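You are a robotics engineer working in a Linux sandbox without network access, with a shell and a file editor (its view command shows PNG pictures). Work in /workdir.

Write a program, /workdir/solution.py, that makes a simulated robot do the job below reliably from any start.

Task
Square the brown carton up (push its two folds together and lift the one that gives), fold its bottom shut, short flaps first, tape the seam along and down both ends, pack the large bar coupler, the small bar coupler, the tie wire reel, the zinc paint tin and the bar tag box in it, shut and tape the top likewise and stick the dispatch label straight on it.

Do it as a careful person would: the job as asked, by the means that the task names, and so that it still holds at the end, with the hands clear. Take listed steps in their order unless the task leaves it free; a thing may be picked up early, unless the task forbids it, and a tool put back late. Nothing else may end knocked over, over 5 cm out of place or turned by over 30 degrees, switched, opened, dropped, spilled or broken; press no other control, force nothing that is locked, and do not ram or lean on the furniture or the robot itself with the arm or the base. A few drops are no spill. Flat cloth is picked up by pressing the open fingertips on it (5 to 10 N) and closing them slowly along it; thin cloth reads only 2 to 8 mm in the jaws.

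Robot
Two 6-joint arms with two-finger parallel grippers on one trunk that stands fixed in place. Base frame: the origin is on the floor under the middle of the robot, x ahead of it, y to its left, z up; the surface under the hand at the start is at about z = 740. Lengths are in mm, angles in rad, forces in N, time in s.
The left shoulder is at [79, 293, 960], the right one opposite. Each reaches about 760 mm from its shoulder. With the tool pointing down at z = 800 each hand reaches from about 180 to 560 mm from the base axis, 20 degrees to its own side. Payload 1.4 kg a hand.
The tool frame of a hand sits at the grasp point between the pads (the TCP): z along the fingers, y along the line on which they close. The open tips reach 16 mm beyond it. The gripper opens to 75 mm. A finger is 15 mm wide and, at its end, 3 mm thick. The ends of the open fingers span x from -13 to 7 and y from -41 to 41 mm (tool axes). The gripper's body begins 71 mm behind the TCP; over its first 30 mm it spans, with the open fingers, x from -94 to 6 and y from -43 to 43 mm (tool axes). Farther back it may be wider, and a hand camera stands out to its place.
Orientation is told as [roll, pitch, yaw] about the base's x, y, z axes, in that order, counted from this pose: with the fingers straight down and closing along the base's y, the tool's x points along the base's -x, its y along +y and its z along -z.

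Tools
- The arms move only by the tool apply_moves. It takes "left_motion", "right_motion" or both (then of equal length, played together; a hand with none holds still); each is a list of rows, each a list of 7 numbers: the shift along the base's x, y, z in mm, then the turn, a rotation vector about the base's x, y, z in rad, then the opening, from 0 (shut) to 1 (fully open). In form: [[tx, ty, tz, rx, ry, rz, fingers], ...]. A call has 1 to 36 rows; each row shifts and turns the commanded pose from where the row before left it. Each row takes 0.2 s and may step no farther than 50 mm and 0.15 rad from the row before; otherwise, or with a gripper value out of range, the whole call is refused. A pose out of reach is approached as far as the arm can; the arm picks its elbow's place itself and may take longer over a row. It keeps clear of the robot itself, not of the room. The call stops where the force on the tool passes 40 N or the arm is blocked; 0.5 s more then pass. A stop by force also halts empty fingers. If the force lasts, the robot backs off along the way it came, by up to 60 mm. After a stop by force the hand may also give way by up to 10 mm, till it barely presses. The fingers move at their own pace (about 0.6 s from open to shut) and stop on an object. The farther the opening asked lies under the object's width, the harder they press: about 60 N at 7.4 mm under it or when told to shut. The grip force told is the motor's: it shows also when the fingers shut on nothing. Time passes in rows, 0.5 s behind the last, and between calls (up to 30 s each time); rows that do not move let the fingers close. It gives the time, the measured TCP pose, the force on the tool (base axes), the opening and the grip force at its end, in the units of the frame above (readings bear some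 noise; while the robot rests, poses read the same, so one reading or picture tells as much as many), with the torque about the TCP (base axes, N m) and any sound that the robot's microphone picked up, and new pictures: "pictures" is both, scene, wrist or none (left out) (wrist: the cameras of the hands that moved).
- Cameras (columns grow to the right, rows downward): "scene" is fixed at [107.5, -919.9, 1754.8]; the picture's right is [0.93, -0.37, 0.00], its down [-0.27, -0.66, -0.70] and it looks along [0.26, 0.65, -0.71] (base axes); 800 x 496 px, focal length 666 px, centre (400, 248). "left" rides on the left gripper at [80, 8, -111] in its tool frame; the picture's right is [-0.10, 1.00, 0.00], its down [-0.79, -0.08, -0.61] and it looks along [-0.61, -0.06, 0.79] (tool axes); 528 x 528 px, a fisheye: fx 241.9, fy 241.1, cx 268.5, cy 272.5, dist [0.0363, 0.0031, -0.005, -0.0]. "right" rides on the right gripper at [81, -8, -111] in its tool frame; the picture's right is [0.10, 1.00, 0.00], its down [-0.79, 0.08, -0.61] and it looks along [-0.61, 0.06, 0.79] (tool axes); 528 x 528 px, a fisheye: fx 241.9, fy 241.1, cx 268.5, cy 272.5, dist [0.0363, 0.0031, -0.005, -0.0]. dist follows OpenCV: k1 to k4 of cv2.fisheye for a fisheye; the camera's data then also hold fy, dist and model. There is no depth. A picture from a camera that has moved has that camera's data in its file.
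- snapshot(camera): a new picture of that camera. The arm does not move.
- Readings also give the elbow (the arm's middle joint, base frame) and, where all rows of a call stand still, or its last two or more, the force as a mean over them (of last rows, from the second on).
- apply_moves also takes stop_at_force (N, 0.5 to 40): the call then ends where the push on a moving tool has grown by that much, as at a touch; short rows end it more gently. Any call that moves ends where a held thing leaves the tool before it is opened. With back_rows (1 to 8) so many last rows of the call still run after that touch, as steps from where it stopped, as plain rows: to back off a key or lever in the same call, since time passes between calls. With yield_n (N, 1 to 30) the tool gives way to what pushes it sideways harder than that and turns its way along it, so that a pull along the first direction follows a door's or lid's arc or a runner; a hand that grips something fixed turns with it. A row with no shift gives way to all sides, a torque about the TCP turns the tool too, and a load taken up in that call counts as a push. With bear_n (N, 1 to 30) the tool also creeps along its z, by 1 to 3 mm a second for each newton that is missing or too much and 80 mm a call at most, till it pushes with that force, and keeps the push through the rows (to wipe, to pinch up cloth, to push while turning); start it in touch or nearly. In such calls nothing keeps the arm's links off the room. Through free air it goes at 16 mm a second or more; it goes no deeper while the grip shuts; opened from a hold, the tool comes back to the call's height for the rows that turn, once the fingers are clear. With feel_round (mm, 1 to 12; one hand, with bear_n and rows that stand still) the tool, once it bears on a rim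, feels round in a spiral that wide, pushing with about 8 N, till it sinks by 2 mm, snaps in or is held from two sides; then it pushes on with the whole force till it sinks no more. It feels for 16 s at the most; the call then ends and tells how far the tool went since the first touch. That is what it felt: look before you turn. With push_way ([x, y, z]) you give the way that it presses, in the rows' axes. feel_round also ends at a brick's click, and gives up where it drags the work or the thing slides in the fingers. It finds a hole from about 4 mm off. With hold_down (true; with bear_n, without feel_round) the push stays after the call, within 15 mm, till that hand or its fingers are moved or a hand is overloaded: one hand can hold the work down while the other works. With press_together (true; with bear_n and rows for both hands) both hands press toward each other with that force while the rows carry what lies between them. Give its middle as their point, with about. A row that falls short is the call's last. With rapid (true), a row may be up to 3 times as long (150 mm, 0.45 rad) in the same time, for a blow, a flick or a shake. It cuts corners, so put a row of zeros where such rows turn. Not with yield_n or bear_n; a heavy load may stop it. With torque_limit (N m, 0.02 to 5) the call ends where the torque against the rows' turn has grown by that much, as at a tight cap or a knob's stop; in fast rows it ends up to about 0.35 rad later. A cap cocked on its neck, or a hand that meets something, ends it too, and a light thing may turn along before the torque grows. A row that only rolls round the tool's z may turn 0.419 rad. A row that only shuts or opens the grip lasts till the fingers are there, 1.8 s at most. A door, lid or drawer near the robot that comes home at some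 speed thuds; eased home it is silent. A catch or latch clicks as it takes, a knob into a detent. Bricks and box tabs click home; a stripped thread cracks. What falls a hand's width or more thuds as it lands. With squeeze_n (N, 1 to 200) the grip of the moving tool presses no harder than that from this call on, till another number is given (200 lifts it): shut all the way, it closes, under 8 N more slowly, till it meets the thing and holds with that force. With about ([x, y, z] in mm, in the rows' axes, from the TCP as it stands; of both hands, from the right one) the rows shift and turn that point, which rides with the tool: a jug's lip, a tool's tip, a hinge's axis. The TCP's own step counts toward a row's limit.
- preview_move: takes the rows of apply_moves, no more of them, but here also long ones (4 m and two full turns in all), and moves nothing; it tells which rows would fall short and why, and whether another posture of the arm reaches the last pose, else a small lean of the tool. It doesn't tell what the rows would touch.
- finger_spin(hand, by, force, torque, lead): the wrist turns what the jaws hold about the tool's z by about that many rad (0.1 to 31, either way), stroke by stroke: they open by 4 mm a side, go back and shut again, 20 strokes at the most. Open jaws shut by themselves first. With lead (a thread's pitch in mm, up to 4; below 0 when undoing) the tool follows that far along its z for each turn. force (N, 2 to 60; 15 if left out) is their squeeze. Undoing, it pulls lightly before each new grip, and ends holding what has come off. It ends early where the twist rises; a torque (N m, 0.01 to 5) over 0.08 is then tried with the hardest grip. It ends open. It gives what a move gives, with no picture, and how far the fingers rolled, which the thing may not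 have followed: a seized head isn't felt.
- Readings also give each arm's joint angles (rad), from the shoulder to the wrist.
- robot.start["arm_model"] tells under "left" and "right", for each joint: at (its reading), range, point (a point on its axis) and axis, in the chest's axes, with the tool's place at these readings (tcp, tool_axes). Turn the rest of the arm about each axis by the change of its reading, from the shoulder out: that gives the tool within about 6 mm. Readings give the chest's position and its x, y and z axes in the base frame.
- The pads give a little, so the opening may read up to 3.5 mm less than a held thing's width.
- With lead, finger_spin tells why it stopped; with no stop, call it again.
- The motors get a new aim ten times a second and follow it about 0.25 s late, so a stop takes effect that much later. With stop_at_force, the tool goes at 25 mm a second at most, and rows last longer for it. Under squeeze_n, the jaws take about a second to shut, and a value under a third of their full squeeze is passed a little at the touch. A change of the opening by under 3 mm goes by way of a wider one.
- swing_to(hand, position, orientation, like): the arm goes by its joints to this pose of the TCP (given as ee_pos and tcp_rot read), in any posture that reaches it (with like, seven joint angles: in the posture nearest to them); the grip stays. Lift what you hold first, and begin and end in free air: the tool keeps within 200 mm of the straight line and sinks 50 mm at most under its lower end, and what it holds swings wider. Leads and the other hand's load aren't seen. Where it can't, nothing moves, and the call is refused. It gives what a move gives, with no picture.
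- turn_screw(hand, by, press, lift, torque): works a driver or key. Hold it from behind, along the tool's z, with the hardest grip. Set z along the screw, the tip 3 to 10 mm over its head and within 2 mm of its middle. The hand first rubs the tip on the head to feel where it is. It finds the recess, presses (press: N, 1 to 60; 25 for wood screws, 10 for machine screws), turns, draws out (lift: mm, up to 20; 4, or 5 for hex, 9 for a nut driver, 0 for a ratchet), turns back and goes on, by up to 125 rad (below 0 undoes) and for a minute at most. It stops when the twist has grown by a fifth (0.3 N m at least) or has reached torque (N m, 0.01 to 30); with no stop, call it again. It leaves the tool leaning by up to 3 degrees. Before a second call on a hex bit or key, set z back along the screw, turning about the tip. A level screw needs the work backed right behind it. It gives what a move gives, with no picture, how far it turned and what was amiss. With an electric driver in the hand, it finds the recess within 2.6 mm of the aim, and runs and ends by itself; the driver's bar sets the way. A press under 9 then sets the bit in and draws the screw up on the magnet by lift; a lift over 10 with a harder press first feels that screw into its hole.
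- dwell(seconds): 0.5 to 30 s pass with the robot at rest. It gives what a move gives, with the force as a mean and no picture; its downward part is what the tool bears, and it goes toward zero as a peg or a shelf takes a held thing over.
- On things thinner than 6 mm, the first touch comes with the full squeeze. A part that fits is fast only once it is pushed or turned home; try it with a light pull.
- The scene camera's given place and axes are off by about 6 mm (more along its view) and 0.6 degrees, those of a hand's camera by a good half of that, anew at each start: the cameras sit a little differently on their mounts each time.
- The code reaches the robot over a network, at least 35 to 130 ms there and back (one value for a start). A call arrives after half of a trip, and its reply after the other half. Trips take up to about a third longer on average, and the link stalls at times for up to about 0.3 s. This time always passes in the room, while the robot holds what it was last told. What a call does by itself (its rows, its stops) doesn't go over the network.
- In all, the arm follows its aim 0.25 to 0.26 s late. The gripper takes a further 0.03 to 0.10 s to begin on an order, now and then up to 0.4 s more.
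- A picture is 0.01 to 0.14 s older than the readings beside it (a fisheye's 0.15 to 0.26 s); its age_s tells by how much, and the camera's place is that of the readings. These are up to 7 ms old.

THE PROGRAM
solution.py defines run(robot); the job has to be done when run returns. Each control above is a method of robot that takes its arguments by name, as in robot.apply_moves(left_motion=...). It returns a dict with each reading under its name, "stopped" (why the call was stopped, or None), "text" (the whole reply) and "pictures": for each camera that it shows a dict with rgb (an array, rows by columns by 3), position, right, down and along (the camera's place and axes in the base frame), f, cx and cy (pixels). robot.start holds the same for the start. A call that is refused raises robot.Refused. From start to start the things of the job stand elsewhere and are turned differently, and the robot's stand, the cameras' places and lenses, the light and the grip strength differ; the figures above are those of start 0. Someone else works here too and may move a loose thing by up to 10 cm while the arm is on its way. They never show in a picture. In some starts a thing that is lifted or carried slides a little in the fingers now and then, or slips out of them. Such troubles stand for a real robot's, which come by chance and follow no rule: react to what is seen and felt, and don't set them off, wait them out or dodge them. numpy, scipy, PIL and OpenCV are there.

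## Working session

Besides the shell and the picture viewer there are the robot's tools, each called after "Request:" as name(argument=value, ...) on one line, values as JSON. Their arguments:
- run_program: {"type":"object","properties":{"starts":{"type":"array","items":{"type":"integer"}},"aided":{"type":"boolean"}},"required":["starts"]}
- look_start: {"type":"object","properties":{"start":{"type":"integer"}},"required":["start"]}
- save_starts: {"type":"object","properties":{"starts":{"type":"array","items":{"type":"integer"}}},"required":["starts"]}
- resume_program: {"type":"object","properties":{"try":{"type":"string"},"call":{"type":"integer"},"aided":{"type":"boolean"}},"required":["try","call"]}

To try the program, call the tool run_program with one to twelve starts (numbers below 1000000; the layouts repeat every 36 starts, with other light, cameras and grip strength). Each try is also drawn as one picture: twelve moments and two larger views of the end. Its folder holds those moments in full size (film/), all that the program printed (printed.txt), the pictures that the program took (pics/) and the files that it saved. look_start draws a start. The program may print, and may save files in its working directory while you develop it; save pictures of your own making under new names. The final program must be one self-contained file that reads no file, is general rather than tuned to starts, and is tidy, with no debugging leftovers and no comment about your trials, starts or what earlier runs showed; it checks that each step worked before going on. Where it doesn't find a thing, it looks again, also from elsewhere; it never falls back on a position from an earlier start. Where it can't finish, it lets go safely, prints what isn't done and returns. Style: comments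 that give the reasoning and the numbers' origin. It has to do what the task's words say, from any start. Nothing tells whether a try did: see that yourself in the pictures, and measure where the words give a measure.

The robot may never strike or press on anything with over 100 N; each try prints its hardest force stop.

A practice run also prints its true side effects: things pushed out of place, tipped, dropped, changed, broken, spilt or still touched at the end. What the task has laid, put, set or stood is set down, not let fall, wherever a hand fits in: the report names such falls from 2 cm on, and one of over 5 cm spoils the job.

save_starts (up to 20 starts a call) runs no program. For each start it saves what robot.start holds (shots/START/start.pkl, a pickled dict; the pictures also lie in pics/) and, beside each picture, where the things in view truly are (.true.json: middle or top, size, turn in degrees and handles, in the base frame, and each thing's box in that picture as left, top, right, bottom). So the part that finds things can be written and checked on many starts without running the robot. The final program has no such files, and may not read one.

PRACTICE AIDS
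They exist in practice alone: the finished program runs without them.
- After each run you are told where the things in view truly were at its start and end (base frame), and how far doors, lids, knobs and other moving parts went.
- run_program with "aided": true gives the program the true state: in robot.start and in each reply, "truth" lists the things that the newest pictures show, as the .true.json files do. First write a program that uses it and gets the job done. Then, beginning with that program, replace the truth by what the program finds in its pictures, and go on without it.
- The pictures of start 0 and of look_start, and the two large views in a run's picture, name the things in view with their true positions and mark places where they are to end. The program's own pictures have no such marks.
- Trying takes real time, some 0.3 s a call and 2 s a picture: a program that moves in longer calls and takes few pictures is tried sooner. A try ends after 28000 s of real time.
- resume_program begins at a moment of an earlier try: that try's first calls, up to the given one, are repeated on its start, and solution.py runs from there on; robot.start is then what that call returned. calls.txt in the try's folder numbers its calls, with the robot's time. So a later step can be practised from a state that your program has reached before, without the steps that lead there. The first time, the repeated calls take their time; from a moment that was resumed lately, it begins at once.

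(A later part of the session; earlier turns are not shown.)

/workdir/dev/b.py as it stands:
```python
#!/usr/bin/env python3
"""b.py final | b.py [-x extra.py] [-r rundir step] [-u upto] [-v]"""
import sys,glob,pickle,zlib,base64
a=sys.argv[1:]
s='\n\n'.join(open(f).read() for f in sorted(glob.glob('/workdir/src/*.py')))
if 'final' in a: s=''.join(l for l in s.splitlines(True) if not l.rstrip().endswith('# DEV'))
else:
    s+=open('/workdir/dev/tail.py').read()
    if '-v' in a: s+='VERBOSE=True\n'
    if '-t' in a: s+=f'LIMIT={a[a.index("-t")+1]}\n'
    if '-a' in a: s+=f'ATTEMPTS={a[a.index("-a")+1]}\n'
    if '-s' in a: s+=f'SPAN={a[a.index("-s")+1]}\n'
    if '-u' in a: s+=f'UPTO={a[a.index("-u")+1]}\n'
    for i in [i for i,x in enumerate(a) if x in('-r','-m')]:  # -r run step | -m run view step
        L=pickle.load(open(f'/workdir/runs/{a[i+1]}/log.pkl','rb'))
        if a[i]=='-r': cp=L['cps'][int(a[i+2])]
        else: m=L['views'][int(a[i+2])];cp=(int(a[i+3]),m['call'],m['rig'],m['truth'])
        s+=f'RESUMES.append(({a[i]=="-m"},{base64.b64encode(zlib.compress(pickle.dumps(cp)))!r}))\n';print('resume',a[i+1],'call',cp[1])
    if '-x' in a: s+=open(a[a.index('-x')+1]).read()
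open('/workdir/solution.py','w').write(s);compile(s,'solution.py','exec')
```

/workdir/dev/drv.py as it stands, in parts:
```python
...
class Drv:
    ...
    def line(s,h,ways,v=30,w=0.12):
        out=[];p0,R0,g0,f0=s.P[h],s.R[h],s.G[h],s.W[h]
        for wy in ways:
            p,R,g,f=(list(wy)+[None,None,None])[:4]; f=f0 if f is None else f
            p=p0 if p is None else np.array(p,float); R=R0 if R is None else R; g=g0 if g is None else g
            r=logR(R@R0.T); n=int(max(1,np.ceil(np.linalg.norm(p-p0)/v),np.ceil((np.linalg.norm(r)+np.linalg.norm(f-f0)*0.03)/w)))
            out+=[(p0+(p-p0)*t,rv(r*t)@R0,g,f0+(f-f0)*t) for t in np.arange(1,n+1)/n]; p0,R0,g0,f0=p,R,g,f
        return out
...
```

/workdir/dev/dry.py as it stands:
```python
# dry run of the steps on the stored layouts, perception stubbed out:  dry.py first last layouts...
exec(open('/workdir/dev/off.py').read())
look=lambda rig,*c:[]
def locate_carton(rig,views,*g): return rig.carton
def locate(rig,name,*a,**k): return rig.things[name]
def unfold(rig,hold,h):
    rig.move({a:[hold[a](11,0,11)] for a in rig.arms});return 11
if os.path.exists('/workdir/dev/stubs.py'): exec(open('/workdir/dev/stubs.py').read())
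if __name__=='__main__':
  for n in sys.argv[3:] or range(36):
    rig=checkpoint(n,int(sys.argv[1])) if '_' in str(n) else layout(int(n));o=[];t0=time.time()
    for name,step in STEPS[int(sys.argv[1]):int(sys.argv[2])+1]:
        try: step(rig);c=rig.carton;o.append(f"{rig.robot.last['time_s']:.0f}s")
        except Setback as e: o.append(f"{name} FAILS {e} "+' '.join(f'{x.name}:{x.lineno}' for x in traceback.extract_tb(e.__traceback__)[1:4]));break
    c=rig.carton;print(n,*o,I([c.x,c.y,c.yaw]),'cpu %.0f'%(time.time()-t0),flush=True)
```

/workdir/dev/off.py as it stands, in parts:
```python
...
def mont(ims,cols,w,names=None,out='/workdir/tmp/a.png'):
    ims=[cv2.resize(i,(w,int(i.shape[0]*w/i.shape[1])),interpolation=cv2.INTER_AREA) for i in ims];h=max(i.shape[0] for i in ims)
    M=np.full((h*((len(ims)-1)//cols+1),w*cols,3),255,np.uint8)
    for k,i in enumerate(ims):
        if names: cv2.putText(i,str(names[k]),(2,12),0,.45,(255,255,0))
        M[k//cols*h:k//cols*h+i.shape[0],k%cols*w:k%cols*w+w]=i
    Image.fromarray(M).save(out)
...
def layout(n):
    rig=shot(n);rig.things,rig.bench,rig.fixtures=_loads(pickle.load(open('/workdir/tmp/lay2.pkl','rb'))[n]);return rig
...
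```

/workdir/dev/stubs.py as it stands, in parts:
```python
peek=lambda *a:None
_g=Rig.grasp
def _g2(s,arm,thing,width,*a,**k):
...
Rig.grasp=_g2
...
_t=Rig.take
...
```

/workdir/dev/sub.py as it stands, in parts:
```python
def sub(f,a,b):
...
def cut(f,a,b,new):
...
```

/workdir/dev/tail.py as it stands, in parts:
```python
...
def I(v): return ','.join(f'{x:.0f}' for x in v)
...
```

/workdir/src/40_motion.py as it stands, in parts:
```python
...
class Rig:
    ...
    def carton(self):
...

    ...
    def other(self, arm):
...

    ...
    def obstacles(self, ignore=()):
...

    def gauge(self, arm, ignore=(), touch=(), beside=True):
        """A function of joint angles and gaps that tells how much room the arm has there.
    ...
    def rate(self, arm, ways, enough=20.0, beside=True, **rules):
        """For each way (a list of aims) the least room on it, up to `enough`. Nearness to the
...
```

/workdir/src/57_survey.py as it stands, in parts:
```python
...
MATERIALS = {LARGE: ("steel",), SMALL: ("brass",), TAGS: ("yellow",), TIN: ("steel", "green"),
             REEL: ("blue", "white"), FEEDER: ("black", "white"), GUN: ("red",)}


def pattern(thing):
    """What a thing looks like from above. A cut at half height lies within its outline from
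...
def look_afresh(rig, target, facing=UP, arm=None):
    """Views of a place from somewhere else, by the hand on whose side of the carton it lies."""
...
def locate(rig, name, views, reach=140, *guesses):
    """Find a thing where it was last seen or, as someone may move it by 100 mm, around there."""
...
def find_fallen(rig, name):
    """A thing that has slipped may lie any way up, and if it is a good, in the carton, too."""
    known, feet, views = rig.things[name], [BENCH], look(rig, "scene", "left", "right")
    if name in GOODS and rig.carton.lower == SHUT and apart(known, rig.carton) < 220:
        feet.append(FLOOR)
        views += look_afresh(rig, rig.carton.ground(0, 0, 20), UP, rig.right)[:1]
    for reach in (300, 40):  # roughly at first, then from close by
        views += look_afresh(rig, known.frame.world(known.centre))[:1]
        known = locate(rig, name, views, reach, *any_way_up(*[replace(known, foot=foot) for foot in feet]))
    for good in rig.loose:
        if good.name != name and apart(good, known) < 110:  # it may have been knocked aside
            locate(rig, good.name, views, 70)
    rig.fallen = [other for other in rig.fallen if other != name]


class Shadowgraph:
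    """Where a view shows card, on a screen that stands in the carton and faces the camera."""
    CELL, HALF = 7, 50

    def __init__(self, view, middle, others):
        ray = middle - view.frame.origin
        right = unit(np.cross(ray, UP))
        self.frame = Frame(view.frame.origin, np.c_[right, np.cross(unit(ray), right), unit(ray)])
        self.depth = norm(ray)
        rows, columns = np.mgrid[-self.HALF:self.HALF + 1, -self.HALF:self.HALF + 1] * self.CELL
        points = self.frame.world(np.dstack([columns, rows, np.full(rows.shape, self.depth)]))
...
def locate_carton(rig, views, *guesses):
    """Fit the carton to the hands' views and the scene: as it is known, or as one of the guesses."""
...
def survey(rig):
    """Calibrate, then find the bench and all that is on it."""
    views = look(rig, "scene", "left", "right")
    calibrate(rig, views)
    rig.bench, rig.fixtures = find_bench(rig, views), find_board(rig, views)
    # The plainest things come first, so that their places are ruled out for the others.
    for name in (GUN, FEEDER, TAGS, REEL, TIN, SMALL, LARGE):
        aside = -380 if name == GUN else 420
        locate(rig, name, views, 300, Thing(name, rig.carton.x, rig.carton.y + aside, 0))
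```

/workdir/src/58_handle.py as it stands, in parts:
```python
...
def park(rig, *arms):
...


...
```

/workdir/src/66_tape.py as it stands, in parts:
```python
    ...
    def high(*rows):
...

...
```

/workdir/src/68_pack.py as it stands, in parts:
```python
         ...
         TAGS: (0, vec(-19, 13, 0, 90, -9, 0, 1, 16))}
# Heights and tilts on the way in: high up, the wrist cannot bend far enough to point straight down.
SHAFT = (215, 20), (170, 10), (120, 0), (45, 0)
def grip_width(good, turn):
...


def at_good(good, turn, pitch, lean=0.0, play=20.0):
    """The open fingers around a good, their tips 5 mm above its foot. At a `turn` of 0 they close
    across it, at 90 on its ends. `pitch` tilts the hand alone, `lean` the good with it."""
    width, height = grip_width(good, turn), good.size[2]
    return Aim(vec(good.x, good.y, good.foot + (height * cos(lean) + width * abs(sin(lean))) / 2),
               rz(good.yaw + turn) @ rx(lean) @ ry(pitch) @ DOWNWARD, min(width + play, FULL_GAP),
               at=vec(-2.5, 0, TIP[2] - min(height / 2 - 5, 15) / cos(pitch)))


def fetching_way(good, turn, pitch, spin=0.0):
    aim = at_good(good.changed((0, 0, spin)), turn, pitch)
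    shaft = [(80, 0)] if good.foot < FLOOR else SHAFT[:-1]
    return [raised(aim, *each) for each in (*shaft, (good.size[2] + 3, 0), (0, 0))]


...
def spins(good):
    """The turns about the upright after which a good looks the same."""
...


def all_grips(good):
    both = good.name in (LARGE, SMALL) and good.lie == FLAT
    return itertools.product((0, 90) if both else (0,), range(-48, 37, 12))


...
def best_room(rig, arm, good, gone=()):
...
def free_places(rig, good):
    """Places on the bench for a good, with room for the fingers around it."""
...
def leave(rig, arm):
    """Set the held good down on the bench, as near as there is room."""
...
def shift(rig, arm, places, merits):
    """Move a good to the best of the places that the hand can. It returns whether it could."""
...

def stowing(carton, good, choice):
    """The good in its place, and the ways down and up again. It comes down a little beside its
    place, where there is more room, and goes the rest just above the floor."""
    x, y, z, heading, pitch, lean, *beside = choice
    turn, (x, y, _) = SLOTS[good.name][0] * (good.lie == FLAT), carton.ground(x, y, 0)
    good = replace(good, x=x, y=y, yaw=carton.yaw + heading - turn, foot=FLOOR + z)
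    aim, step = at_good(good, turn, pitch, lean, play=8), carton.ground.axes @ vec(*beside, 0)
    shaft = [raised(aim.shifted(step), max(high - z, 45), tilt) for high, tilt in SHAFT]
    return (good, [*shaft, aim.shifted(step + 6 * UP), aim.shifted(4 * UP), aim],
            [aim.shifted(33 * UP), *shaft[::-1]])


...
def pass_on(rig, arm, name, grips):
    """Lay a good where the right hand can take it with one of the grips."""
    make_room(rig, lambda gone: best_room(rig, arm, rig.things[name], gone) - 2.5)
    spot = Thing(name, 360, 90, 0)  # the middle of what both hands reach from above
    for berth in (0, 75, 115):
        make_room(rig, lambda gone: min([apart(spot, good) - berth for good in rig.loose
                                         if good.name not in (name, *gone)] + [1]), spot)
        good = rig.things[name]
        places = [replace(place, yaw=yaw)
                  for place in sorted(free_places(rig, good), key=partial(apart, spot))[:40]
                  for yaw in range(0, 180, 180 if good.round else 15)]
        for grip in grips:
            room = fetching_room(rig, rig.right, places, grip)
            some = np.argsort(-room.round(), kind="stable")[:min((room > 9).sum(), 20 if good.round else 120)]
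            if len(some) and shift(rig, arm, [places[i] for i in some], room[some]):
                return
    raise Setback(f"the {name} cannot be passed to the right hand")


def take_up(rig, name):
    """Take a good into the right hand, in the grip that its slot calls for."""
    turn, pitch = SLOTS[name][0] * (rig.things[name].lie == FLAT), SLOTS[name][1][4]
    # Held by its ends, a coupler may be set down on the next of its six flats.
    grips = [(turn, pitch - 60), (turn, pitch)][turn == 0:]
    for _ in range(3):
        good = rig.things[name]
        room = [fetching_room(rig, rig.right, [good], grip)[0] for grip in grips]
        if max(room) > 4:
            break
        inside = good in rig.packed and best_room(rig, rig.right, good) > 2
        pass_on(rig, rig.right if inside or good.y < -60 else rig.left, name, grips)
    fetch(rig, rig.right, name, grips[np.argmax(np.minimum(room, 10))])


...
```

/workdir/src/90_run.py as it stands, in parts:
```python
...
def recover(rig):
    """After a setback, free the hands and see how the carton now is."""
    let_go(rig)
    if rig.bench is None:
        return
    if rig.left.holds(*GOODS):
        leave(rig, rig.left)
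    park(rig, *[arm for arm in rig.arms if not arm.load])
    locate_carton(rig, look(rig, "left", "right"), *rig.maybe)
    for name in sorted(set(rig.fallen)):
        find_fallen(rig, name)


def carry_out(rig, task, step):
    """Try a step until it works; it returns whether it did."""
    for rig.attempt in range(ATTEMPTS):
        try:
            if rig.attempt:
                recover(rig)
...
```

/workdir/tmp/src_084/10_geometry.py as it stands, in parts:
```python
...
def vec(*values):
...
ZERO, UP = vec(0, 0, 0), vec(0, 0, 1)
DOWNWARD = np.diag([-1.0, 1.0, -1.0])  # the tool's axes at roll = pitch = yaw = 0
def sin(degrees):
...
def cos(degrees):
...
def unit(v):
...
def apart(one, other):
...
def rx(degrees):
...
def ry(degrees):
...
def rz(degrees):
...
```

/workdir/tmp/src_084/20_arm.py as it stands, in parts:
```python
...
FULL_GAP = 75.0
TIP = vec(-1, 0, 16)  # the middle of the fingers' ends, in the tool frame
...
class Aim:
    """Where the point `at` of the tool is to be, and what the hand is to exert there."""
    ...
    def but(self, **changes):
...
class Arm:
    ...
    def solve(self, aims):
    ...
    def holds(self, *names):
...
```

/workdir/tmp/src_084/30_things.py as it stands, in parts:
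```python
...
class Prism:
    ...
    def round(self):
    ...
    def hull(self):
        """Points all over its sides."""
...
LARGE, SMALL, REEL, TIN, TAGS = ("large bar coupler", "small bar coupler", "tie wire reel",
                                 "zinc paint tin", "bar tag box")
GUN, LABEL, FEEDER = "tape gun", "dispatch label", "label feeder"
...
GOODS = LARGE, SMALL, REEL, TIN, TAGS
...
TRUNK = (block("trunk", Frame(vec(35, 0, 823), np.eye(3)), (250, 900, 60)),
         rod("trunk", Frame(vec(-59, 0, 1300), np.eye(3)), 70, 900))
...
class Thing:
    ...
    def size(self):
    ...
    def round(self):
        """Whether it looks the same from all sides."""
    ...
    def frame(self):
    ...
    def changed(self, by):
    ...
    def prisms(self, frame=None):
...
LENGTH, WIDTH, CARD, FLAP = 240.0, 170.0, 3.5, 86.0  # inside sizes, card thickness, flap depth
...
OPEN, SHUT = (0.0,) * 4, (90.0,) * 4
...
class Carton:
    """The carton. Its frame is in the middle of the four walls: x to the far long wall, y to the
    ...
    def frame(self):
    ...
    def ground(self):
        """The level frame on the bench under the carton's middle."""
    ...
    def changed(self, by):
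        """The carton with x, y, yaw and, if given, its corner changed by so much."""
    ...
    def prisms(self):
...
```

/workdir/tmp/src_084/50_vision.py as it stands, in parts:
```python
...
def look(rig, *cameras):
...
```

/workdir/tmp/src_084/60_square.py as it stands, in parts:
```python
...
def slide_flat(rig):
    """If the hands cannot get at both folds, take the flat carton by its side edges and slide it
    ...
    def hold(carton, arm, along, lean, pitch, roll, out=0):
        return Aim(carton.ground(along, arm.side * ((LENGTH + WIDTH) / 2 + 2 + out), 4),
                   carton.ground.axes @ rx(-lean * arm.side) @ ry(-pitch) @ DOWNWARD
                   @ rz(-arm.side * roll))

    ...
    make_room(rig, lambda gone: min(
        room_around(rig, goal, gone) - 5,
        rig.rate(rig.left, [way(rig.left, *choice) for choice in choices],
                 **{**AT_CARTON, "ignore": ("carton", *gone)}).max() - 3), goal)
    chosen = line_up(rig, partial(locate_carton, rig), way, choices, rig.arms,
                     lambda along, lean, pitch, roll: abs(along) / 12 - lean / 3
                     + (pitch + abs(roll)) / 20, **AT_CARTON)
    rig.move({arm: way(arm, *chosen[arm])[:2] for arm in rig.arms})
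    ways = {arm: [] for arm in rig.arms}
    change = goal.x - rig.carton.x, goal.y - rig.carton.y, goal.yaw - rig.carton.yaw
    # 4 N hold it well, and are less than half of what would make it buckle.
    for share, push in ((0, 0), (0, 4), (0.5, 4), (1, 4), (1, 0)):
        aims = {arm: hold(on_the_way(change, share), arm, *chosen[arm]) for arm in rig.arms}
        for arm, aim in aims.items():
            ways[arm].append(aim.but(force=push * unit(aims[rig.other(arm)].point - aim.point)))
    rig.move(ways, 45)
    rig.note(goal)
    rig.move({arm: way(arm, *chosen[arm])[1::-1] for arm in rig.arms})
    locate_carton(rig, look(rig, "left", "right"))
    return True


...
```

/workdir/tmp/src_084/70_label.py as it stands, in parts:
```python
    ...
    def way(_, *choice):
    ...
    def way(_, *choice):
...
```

```bash
cd /workdir; sed -n 95,144p src/55_calibrate.py; cat src/62_turn.py
```

```text
    q, spare = arm.solve(aims)
    good = np.flatnonzero(spare > 0.2)
    good = good[rig.gauge(arm, beside=not aside)(q[good], 0) > berth] if len(good) else good
    if not len(good):
        raise Setback(f"the {arm.name} camera cannot get a view")
    return [aims[i] for i in good], q[good]


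def tour(rig, arm, count, berth):
    """Views of the carton with joint angles as unlike as can be: only then can the offsets of the
    six joints be told apart."""
    aims, q = vantages(rig, arm, rig.carton.frame.origin, berth, aside=110)
    here, weights = arm.true_joints()[0], vec(2, 2, 1.5, 1, 1.2, 0.5)
    chosen, ordered = [], []
    for _ in range(count):
        chosen.append(norm((q[:, None] - np.vstack([here, *q[chosen]])) * weights).min(1).argmax())
    while chosen:  # always on to the nearest one
        chosen.sort(key=lambda i: -np.abs(q[i] - here).max())
        here = q[chosen[-1]]
        ordered.append(aims[chosen.pop()])
    return ordered


def calibrate(rig, views):
    """Calibrate on the flat carton. It adds to `views` those that it takes."""
    # Until the things are found, keep above the tallest of them everywhere, and away from the
    # instruction board, which stands a hand's width behind the carton.
    rig.fixtures = [block("things", Frame(BENCH * UP, np.eye(3)), (3e3, 3e3, 2 * SIZES[FEEDER][2]))]
    rig.things = {}
    carton = spot_flat_carton(views)
    if carton is None:
        rig.travel({arm: vantages(rig, arm, vec(400, 0, BENCH), 80, 110)[0][0] for arm in rig.arms})
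        raise Setback("no flat carton is to be seen")
    rig.fixtures.append(block("board", rig.note(carton).ground.child((370, 0, 150)), (240, 520, 320)))
    sightings = []
    for count, berth, reach in ((4, 50, 45), (6, 20, 20)):  # the second round can go nearer
        new = []
        for aims in zip(*[tour(rig, arm, count, berth) for arm in rig.arms]):
            rig.travel(dict(zip(rig.arms, aims)), berth)
            new += look(rig, "left", "right")
        new += look(rig, "scene")
        views += new
        sightings += filter(None, (sight(rig, view, reach) for view in new))
        good = [sighting.view for sighting in adjust(rig, sightings)]
        for arm in rig.arms:  # this fails, too, if someone has moved the carton meanwhile
            fits = [view in good for view in new if view.camera == arm.name]
            if np.mean(fits) < 0.6 or not any(view in good for view in new[-3:-1]):
                raise Setback("the views of the carton do not agree")
    for view in views:
        view.place(rig)
# ---------------------------------------------------------------------------------------------
# Carrying and turning the carton
# ---------------------------------------------------------------------------------------------

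HANG = 60.0  # so far above its centre of gravity the carton hangs, between two fingertips


def tipped(carton):
    """The carton after a quarter turn away from the robot."""
    if carton.lying:
        return replace(carton, lying=False)
    return replace(carton, lying=True, corner=180 - carton.corner,
                   upper=carton.lower, lower=carton.upper)


def pivot(carton, arm, offset):
    """The point of an end wall that lies by `offset` from the centre of gravity. Shutting the
    flaps at one mouth moves that centre by 14 mm toward the other."""
    wall = carton.wall(arm.name)
    shift = 14 * (carton.lower == SHUT) - 14 * (carton.upper == SHUT)
    # A little toward the sharp corners, the tips press the carton square instead of flat.
    aside = 0.45 * (90 - carton.corner)
    return wall.world(vec(CARD / 2 + 2, aside, shift) + (offset @ wall.axes) * (0, 1, 1))


def carrying_way(carton, goal, arm, first, second, dip, roll):
    """Take the carton by its ends, lift it and set it down as `goal`. Taken on the side that is to
    come up, it swings round by its own weight. `first` and `second` are the fingers' headings."""
    outward = [arm.side * each.ground.axes[:, 1] for each in (carton, goal)]
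    tips = carton.lying != goal.lying
    hang = HANG if tips else 18  # with the flaps folded in, there is no card higher up
    start = pivot(carton, arm, hang * (-carton.ground.axes[:, 0] if tips else UP))
    take = Aim(start, pointing(carton.yaw - arm.side * first, dip, roll))
    put = Aim(pivot(goal, arm, hang * UP), pointing(goal.yaw - arm.side * second, dip, roll))
    high = BENCH + math.hypot(tips * (start[2] - BENCH), put.point[2] - BENCH) + 15
    return [take.shifted(30 * outward[0]), take, take.shifted((15 + 15 * tips) * UP),
            put.shifted((high - put.point[2]) * UP), put, put.shifted(30 * outward[1])]


def carrying_choices(carton, goal, arm):
    """Those with which nothing but a corner of the tips touches the wall."""
    def clear(each, heading, dip, roll):
        axes, normal = pointing(each.yaw - arm.side * heading, dip, roll), each.wall(arm.name).axes[:, 0]
        return headroom(axes, normal) > 6 and -normal @ axes[:, 2] < cos(12)
    headings = range(30, 111, 10)
    return [(first, second, dip, roll) for dip in (5, 15, 25, 35) for roll in range(-180, 180, 30)
            for second in headings if clear(goal, second, dip, roll)
            for first in headings if abs(first - second) < 35 and clear(carton, first, dip, roll)]


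def carry(rig, place, tip):
    """Bring the carton to a place (x, y, yaw), with or without a quarter turn."""
    def there(carton):
        return replace(carton, x=place[0], y=place[1], yaw=place[2])

    def goal():
        return replace(there(tipped(rig.carton) if tip else rig.carton), corner=90)

    def way(arm, *choice):
        return carrying_way(rig.carton, goal(), arm, *choice)

    def room(gone):
        ways = [way(rig.left, *choice) for choice in carrying_choices(rig.carton, goal(), rig.left)[::5]]
        return min(room_around(rig, goal(), gone) - berth_for_goods(goal()),
                   rig.rate(rig.left, ways, ignore=("carton", *gone), beside=False).max() - 4)

    make_room(rig, room, goal())
    chosen = line_up(rig, partial(locate_carton, rig), way,
                     lambda arm: carrying_choices(rig.carton, goal(), arm), rig.arms,
                     lambda first, second, dip, roll: (abs(first - 75) + abs(second - 75) + dip) / 8,
                     ignore=("carton", *[good.name for good in rig.packed]), beside=False)
    print("  carry", chosen.values())  # DEV
    ways = {arm: way(arm, *chosen[arm]) for arm in rig.arms}
    rig.move({arm: ways[arm][:1] for arm in rig.arms})
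    rig.settle(*rig.arms, within=3)
    # The carton weighs 1.1 N, and a tip slides on card at about half of what it presses with.
    weight = 1.1 + sum(WEIGHTS[good.name] for good in rig.packed)
    held = {arm: [aim.but(force=(3.5 + 1.35 * weight) * unit(facing.point - aim.point) + weight / 2 * UP)
                  for aim, facing in zip(ways[arm], ways[rig.other(arm)])] for arm in rig.arms}
    rig.maybe = there(rig.carton), goal()
    rig.move({arm: [ways[arm][1], held[arm][1]] for arm in rig.arms}, 35)
    rig.move({arm: held[arm][2:4] for arm in rig.arms}, 50)
    rig.move({arm: [held[arm][4], *ways[arm][4:]] for arm in rig.arms}, 30)
    rig.note(goal())
    locate_carton(rig, look(rig, "left", "right"), rig.maybe[0])


def berth_for_goods(carton):
    """Where the carton stays for packing, a hand must still fit in beside it."""
    return 30 if not carton.lying and carton.lower == SHUT else 10


def workable(rig, carton, room, folding=True):
    """Whether the hands have so much room to fold and tape the carton where it stands."""
    carton, taper = replace(carton, corner=90, upper=OPEN), copy.copy(rig.right)
    taper.load, depths = Thing(GUN, 0, 0, 0).taken(GUN_IN_HAND), {"left": 155, "right": 135}
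    tasks = [(taper, [sum(taping_way(carton, GUN_IN_HAND), [])])]
    if folding:
        tasks += [(rig.left, [long_flap_way(carton, side, dip, 79 - 15 * carton.taped)[::2]
                              for dip in (-6, 6, 18)]) for side in SIDES[2:]]
        tasks += [(arm, [short_flap_way(carton, depths, arm, *choice)[::3]])
                  for arm, choice in zip(rig.arms, ((85, 30, 82), (60, 22, 15)))]
    return all(rig.rate(arm, ways, ignore=("carton", GUN, *GOODS), beside=False).max() > room
               for arm, ways in tasks)


def work_place(rig, carton):
    """Where the carton, lying or standing as given, is best worked on. By the arms' ranges that is
    a little to the right of the middle, and further out for the lower work on its top."""
    wish = replace(carton, x=440 + 20 * (berth_for_goods(carton) > 10), y=-137, yaw=6, corner=90)
    changes = sorted(itertools.product(range(-45, 46, 15), range(-40, 41, 8), (-4, 0, 4)),
                     key=lambda change: norm(change * vec(0.5, 1, 4)))
    for room in (10, 2):
        found = []
        for change in changes:
            place, cost = wish.changed(change), norm(change * vec(0.5, 1, 4))
            if found and cost > min(found)[0]:
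                break
            if (room_around(rig, place, GOODS) > room + 3
                    and rig.bench.distance(place.ground.origin) < -WIDTH / 2 - 25):
                cost += 22 * (room_around(rig, place, (FEEDER,)) < berth_for_goods(place))
                if (not found or cost < min(found)[0]) and (place.lying or workable(rig, place, room)):
                    found.append((cost, place.x, place.y, place.yaw))
        if found:
            print("  place", room, I(min(found)))  # DEV
            return min(found)[1:]
    raise Setback("there is no place where both hands can work on the carton")


def tip_over(rig):
    carry(rig, work_place(rig, tipped(rig.carton)), True)


def put_right(rig, folding=True):
    """Bring the carton back if it has been pushed out of the hands' range."""
    if not workable(rig, rig.carton, 0 if folding else 3, folding):
        carry(rig, work_place(rig, rig.carton), False)


def stand_up(rig):
    if rig.carton.lying and rig.carton.corner < 60:
        square_up(rig)
    if rig.carton.lying:
        tip_over(rig)
    if rig.carton.lying:
        raise Setback("the carton fell back")


def turn_over(rig):
    """Two quarter turns bring the taped bottom down."""
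    for _ in range(2):
        if rig.carton.lying or rig.carton.upper == SHUT:
            tip_over(rig)
    if rig.carton.lying or rig.carton.lower != SHUT:
        raise Setback("the carton fell back")
```

```bash
cd /workdir; cat > dev/top.py <<'E'
# top views: top(rig) -> image
def top(rig,extra=(),k=0.45):
    im=np.full((int(1100*k),int(1500*k),3),255,np.uint8)
    P=lambda p:np.c_[(600-p[:,1])*k,(1000-p[:,0])*k].astype(np.int32)
    for x in range(0,1000,100): cv2.line(im,*map(tuple,P(np.array([[x,600],[x,-900]])).tolist()),(225,225,225));cv2.putText(im,str(x),tuple(P(np.array([[x,600]]))[0].tolist()),0,.3,(0,0,0))
    for y in range(-900,600,100): cv2.line(im,*map(tuple,P(np.array([[-100,y],[1000,y]])).tolist()),(225,225,225));cv2.putText(im,str(y),tuple(P(np.array([[975,y]]))[0].tolist()),0,.3,(0,0,0))
    for s,c in [(rig.bench,(0,150,0)),*[(t,(120,120,120)) for t in TRUNK],*[(s,(160,100,30) if 'carton' in s.name else (200,0,0) if s.name==GUN else (0,0,200)) for s in rig.obstacles()],*[(p,(255,0,255)) for e in extra for p in e.prisms()]]:
        cv2.polylines(im,[cv2.convexHull(P(s.hull()))],True,c)
    return im
E
cat > tmp/t9.py <<'E'
exec(open('/workdir/dev/off.py').read());exec(open('/workdir/dev/top.py').read())
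ims=[]
for n in (8,18):
    rig=layout(n);ims+=[top(rig,[Carton(450,-135,6,False,90,OPEN,SHUT)]),look(rig,'scene')[0].rgb.copy()]
mont(ims,2,675)
E
python3 tmp/t9.py
```

```text
(no output)
```

View /workdir/tmp/a.png

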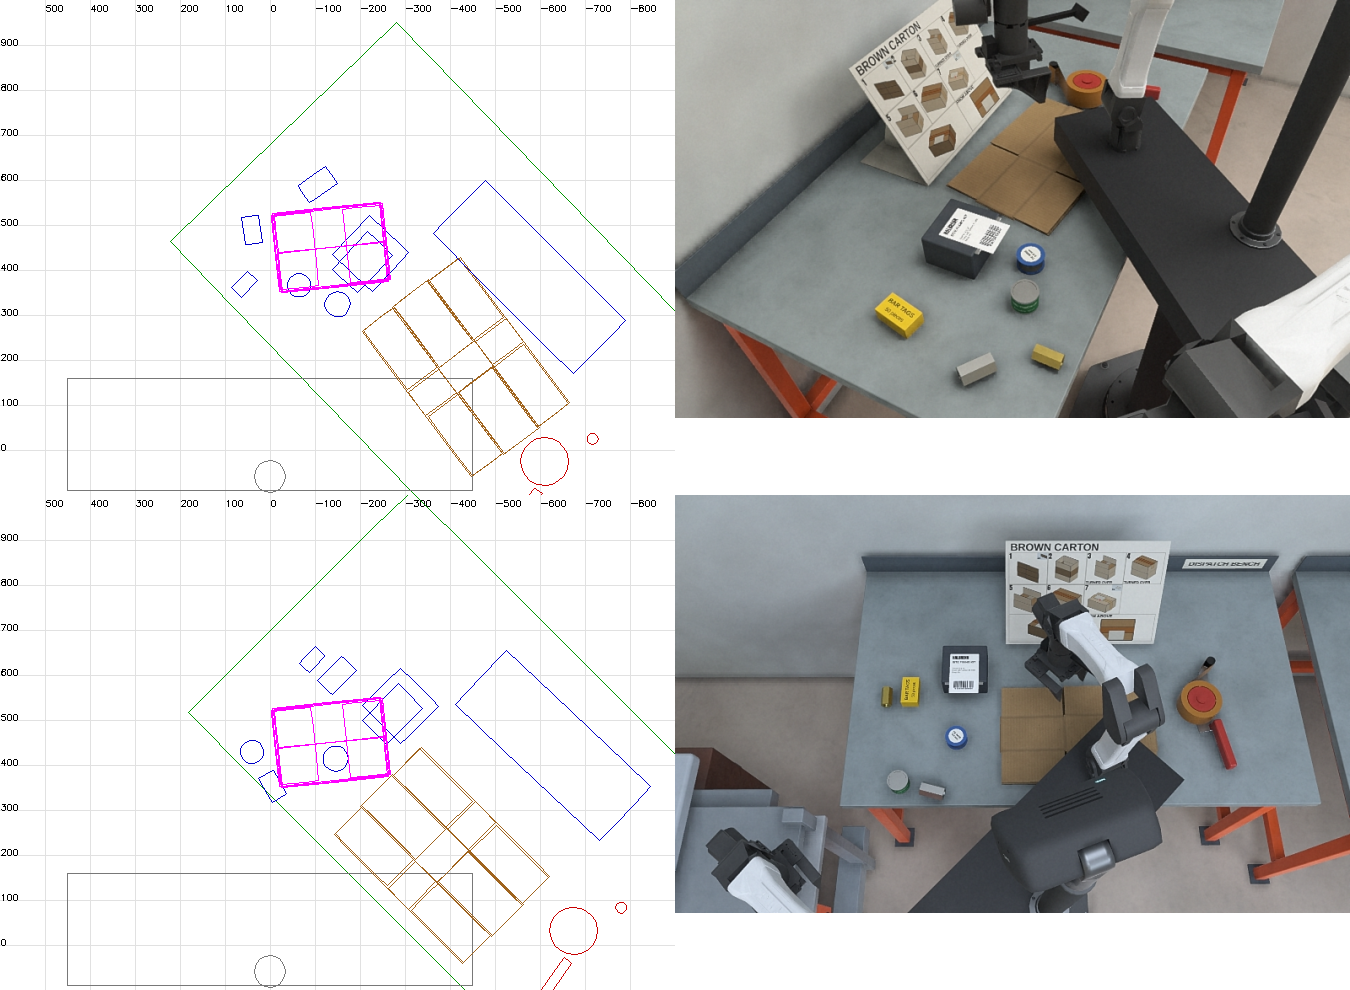

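```bash
cd /workdir; cat > tmp/e.py <<'E'
exec(open('/workdir/dev/sub.py').read())
# slide: tips on the bench
sub('60',"""        return Aim(carton.ground(along, arm.side * ((LENGTH + WIDTH) / 2 + 2 + out), 4),""",
"""        return Aim(carton.ground(along, arm.side * ((LENGTH + WIDTH) / 2 + 2 + out), 3),""")
sub('60',"""    # 4 N hold it well, and are less than half of what would make it buckle.
""","""    # 4 N hold it well, and are less than half of what would make it buckle. The tips rest on the
    # bench with 1.2 N, or they might pass over the edges, which are only 7 mm high.
""")
sub('60',"""            ways[arm].append(aim.but(force=push * unit(aims[rig.other(arm)].point - aim.point)))""",
"""            across = unit(aims[rig.other(arm)].point - aim.point)
            ways[arm].append(aim.but(force=push * across - 1.2 * UP))""")
sub('60',"""    ways = {arm: [] for arm in rig.arms}
    change =""","""    ways = {arm: [arm.aim.but(force=-1.2 * UP)] for arm in rig.arms}
    change =""")
# far grip
cut('68','def at_good(','def fetching_way(','''def at_good(good, turn, pitch, lean=0.0, play=20.0):
    """The open fingers around a good, their tips 5 mm above its foot. At a `turn` of 0 they close
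    across it, at 90 on its ends. `pitch` tilts the hand alone, `lean` the good with it. Tilted back
    by more than 48 degrees, the hand grips higher up, as its camera would meet the bench."""
    width, height = grip_width(good, turn), good.size[2]
    axes = rz(good.yaw + turn) @ rx(lean) @ ry(pitch) @ DOWNWARD
    at = vec(-2.5, 0, TIP[2] - min(height / 2 - 5, 15) / cos(pitch))
    return Aim(vec(good.x, good.y, good.foot + (height * cos(lean) + width * abs(sin(lean))) / 2),
               axes, min(width + play, FULL_GAP), at=at + 1.7 * min(pitch + 48, 0) * UP @ axes)


''')
sub('68',"range(-48, 37, 12))","(-54, *range(-48, 37, 12)))")
sub('68','''# Heights and tilts''','''HANDOVER = 360, 90  # the middle of what both hands reach from above
# Heights and tilts''')
sub('68','''    spot = Thing(name, 360, 90, 0)  # the middle of what both hands reach from above
''','''    spot = Thing(name, *HANDOVER, 0)
''')
sub('68','''def stowing(carton''','''def gather(rig):
    """Bring over what only the right hand reaches, while the carton is flat and not in its way."""
    for good in rig.loose:
        if best_room(rig, rig.left, good, GOODS) < 2 < best_room(rig, rig.right, good):
            spot = Thing(good.name, *HANDOVER, 0)
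            places = [place.changed((0, 0, turn)) for turn in (0, -45, 45, 90)[:1 if good.round else 4]
                      for place in sorted(free_places(rig, good), key=partial(apart, spot))[:40]]
            shift(rig, rig.right, places, vec(*[place.y / 20 for place in places]))


def stowing(carton''')
sub('60','''    for _ in range(3):
        if rig.carton.corner > 8 or not slide_flat(rig):''','''    gather(rig)
    for _ in range(3):
        if rig.carton.corner > 8 or not slide_flat(rig):''')
# review
sub('57','''    for good in rig.loose:
        if good.name != name and apart(good, known) < 110:  # it may have been knocked aside
            locate(rig, good.name, views, 70)
    rig.fallen = [other for other in rig.fallen if other != name]
''','''    rig.fallen = [other for other in rig.fallen if other != name]


def review_goods(rig):
    """After a mishap with one good, the others may not be where they were either."""
    others = [good for good in rig.loose if good.name not in rig.fallen]
    views = others and look_afresh(rig, np.mean([good.frame.origin for good in others], 0))
    for name in PLAINEST_FIRST:
        if name in rig.fallen:
            find_fallen(rig, name)
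        elif rig.things.get(name) in others:
            locate(rig, name, views)
''')
sub('57','''    # The plainest things come first, so that their places are ruled out for the others.
    for name in (GUN, FEEDER, TAGS, REEL, TIN, SMALL, LARGE):''','''    for name in (GUN, FEEDER, *PLAINEST_FIRST):''')
sub('57','''GUN: ("red",)}
''','''GUN: ("red",)}
# The plainest things are looked for first, so that their places are ruled out for the others.
PLAINEST_FIRST = TAGS, REEL, TIN, SMALL, LARGE
''')
sub('90','''    if rig.left.holds(*GOODS):
        leave(rig, rig.left)
    park(rig, *[arm for arm in rig.arms if not arm.load])
    locate_carton(rig, look(rig, "left", "right"), *rig.maybe)
    for name in sorted(set(rig.fallen)):
        find_fallen(rig, name)
''','''    park(rig, *[arm for arm in rig.arms if not arm.load])
    locate_carton(rig, look(rig, "left", "right"), *rig.maybe)
    if GUN in rig.fallen:
        find_fallen(rig, GUN)
    if rig.fallen or rig.left.load or rig.attempt in (3, 6):
        review_goods(rig)
    for arm in rig.arms[:1 + (rig.carton.lower != SHUT)]:  # the right hand may go on packing
        if arm.holds(*GOODS):
            leave(rig, arm)
    park(rig, *[arm for arm in rig.arms if not arm.load])
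''')
sub('90','free the hands and see how the carton now is','free the hands and see how things now are')
E
python3 tmp/e.py; grep -n "load" src/70_label.py; cat dev/dryall.sh; grep -n "def holds" -A3 src/20_arm.py
```

```text
103:    left.load = Load(Thing(LABEL, 0, 0, 0), held,
112:    if not left.load:
116:        return laying_way(rig.carton, left.load.frame, *choice)
121:    hanging = left.tool.child(left.load.frame.origin, left.load.frame.axes)
124:        left.load = None
126:    left.load = replace(left.load, frame=Frame(left.tool.local(seen.origin), left.tool.axes.T @ seen.axes))
138:    left.load, rig.label = None, place
#!/bin/bash
# dryall.sh first last
cd /workdir; python3 dev/dry.py $1 $2 $(seq 0 2 35) > tmp/d0.txt 2>&1 & python3 dev/dry.py $1 $2 $(seq 1 2 35) > tmp/d1.txt 2>&1; wait
cat tmp/d0.txt tmp/d1.txt | grep -E "${3:-^[0-9]|shift|slide|place}|Error" | awk '{printf "%s", $0; if ($0 ~ /^[0-9]/) print ""}' | sed -E 's/(large|small|tie|zinc|bar) [a-z]+ [a-z]+/\1/g' | cut -c1-${4:-330}
211:    def holds(self, *names):
212-        return self.load is not None and self.load.thing.name in names
213-
214-    @property
```

```bash
cd /workdir; sed -i 's/if rig.fallen or rig.left.load or/if rig.fallen or rig.left.holds(*GOODS) or/' src/90_run.py; (python3 dev/dry.py 1 14 16 > tmp/d0.txt 2>&1 &  python3 dev/dry.py 1 14 28 > tmp/d1.txt 2>&1; wait); grep -hE "^[0-9]|shift|slide|shove|Error" tmp/d0.txt tmp/d1.txt
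```

```text
  shift large bar coupler (0, 0) 360,80,75,40
  shift small bar coupler (0, 0) 360,60,30,40
16 25s 39s 78s 216s 249s 295s 341s pack the tie wire reel FAILS the left hand cannot get at the tie wire reel pack:253 take_up:237 pass_on:221 460,-137,6 cpu 40
  shift tie wire reel (0, -54) 440,180,-177,9
  shove large bar coupler -40,69 (-30, 55, -45) 20,20
  shift large bar coupler (0, -24) 360,80,60,38
  shift small bar coupler (0, 0) 360,60,30,40
  shift tie wire reel (0, 0) 360,80,0,40
  shift zinc paint tin (0, -36) 360,80,0,37
  shift bar tag box (0, -12) 360,80,0,39
28 44s 59s 97s 235s 267s 324s 371s 420s 467s 512s 547s 689s 724s 770s 460,-145,6 cpu 69
```

```bash
cd /workdir; cat > tmp/t9.py <<'E'
exec(open('/workdir/dev/off.py').read())
for n,name in((16,REEL),(28,REEL)):
    rig=layout(n);c=rig.carton;g=rig.things[name];arm=rig.right
    for p in (-57,-54,-51,-48):
        ways=[fetching_way(g,0,p,*s) for s in spins(g)]
        r=rig.rate(arm,ways,ignore=(name,'carton lower'),touch=('bench',),beside=False);w=ways[r.argmax()]
        q,sp=arm.solve(w)
        print(n,p,I([r.max()]),spins(g)[r.argmax()],I(rig.rate(arm,[[a] for a in w],ignore=(name,'carton lower'),touch=('bench',),beside=False)),sp.round(2),q[:,2].round(2), I(rig.gauge(arm,ignore=(name,'carton lower'),touch=('bench',),beside=False)(q,75)))
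E
python3 tmp/t9.py
```

```text
16 -57 1 (45,) 7,10,1 [0.2 0.3 0.3] [0.5 0.6 0.6] 29,16,1
16 -54 1 (30,) 11,13,1 [0.3 0.3 0.3] [0.6 0.7 0.7] 23,14,1
16 -51 -119 (15,) -119,5,-5 [0.  0.2 0.2] [0.4 0.5 0.5] 19,5,-5
16 -48 -256 (15,) -256,-222,-220 [-0.2 -0.1 -0.1] [0.2 0.2 0.2] 19,5,-4
28 -57 1 (225,) 15,11,1 [0.4 0.4 0.4] [0.7 0.8 0.8] 26,11,1
28 -54 5 (225,) 9,12,5 [0.2 0.3 0.3] [0.6 0.7 0.7] 23,12,5
28 -51 -1 (210,) 12,7,-1 [0.3 0.4 0.4] [0.7 0.7 0.7] 17,7,-1
28 -48 -9 (195,) 5,1,-9 [0.1 0.2 0.2] [0.5 0.6 0.6] 12,1,-9
```

```bash
cd /workdir; sed -i 's/at + 1.7 \* min/at + 2.1 * min/' src/68_pack.py; python3 tmp/t9.py | grep -e -54
```

```text
16 -54 3 (30,) 11,13,3 [0.3 0.3 0.3] [0.6 0.7 0.7] 25,14,3
28 -54 7 (225,) 8,12,7 [0.2 0.3 0.3] [0.6 0.7 0.7] 24,12,7
```

```bash
cd /workdir; grep -n "at + 2" src/68_pack.py; sed -i 's/at + 2.1 \* min/at + 2.4 * min/' src/68_pack.py; python3 tmp/t9.py | grep -e -54; python3 dev/dry.py 1 14 16 2>&1 | grep -E "^[0-9]|shift|slide|shove|Error"
```

```text
30:               axes, min(width + play, FULL_GAP), at=at + 2.1 * min(pitch + 48, 0) * UP @ axes)
16 -54 4 (30,) 11,13,4 [0.3 0.3 0.3] [0.6 0.7 0.7] 27,14,4
28 -54 8 (225,) 8,12,9 [0.2 0.3 0.3] [0.6 0.6 0.7] 26,12,9
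  shift tie wire reel (0, -54) 440,160,0,8
  shift large bar coupler (90, 0) 360,80,90,38
  shift small bar coupler (0, 0) 360,60,30,40
  shift tie wire reel (0, 0) 360,80,0,40
  shift zinc paint tin (0, -36) 360,80,0,31
  shove bar tag box -80,0 (-50, 55, 45) 20,20
  shift bar tag box (0, -24) 360,80,0,38
16 44s 60s 98s 235s 268s 315s 361s 406s 453s 507s 543s 683s 718s 766s 460,-137,6 cpu 67
```

```bash
cd /workdir; python3 dev/b.py -t 4000
```

```text
(no output)
```

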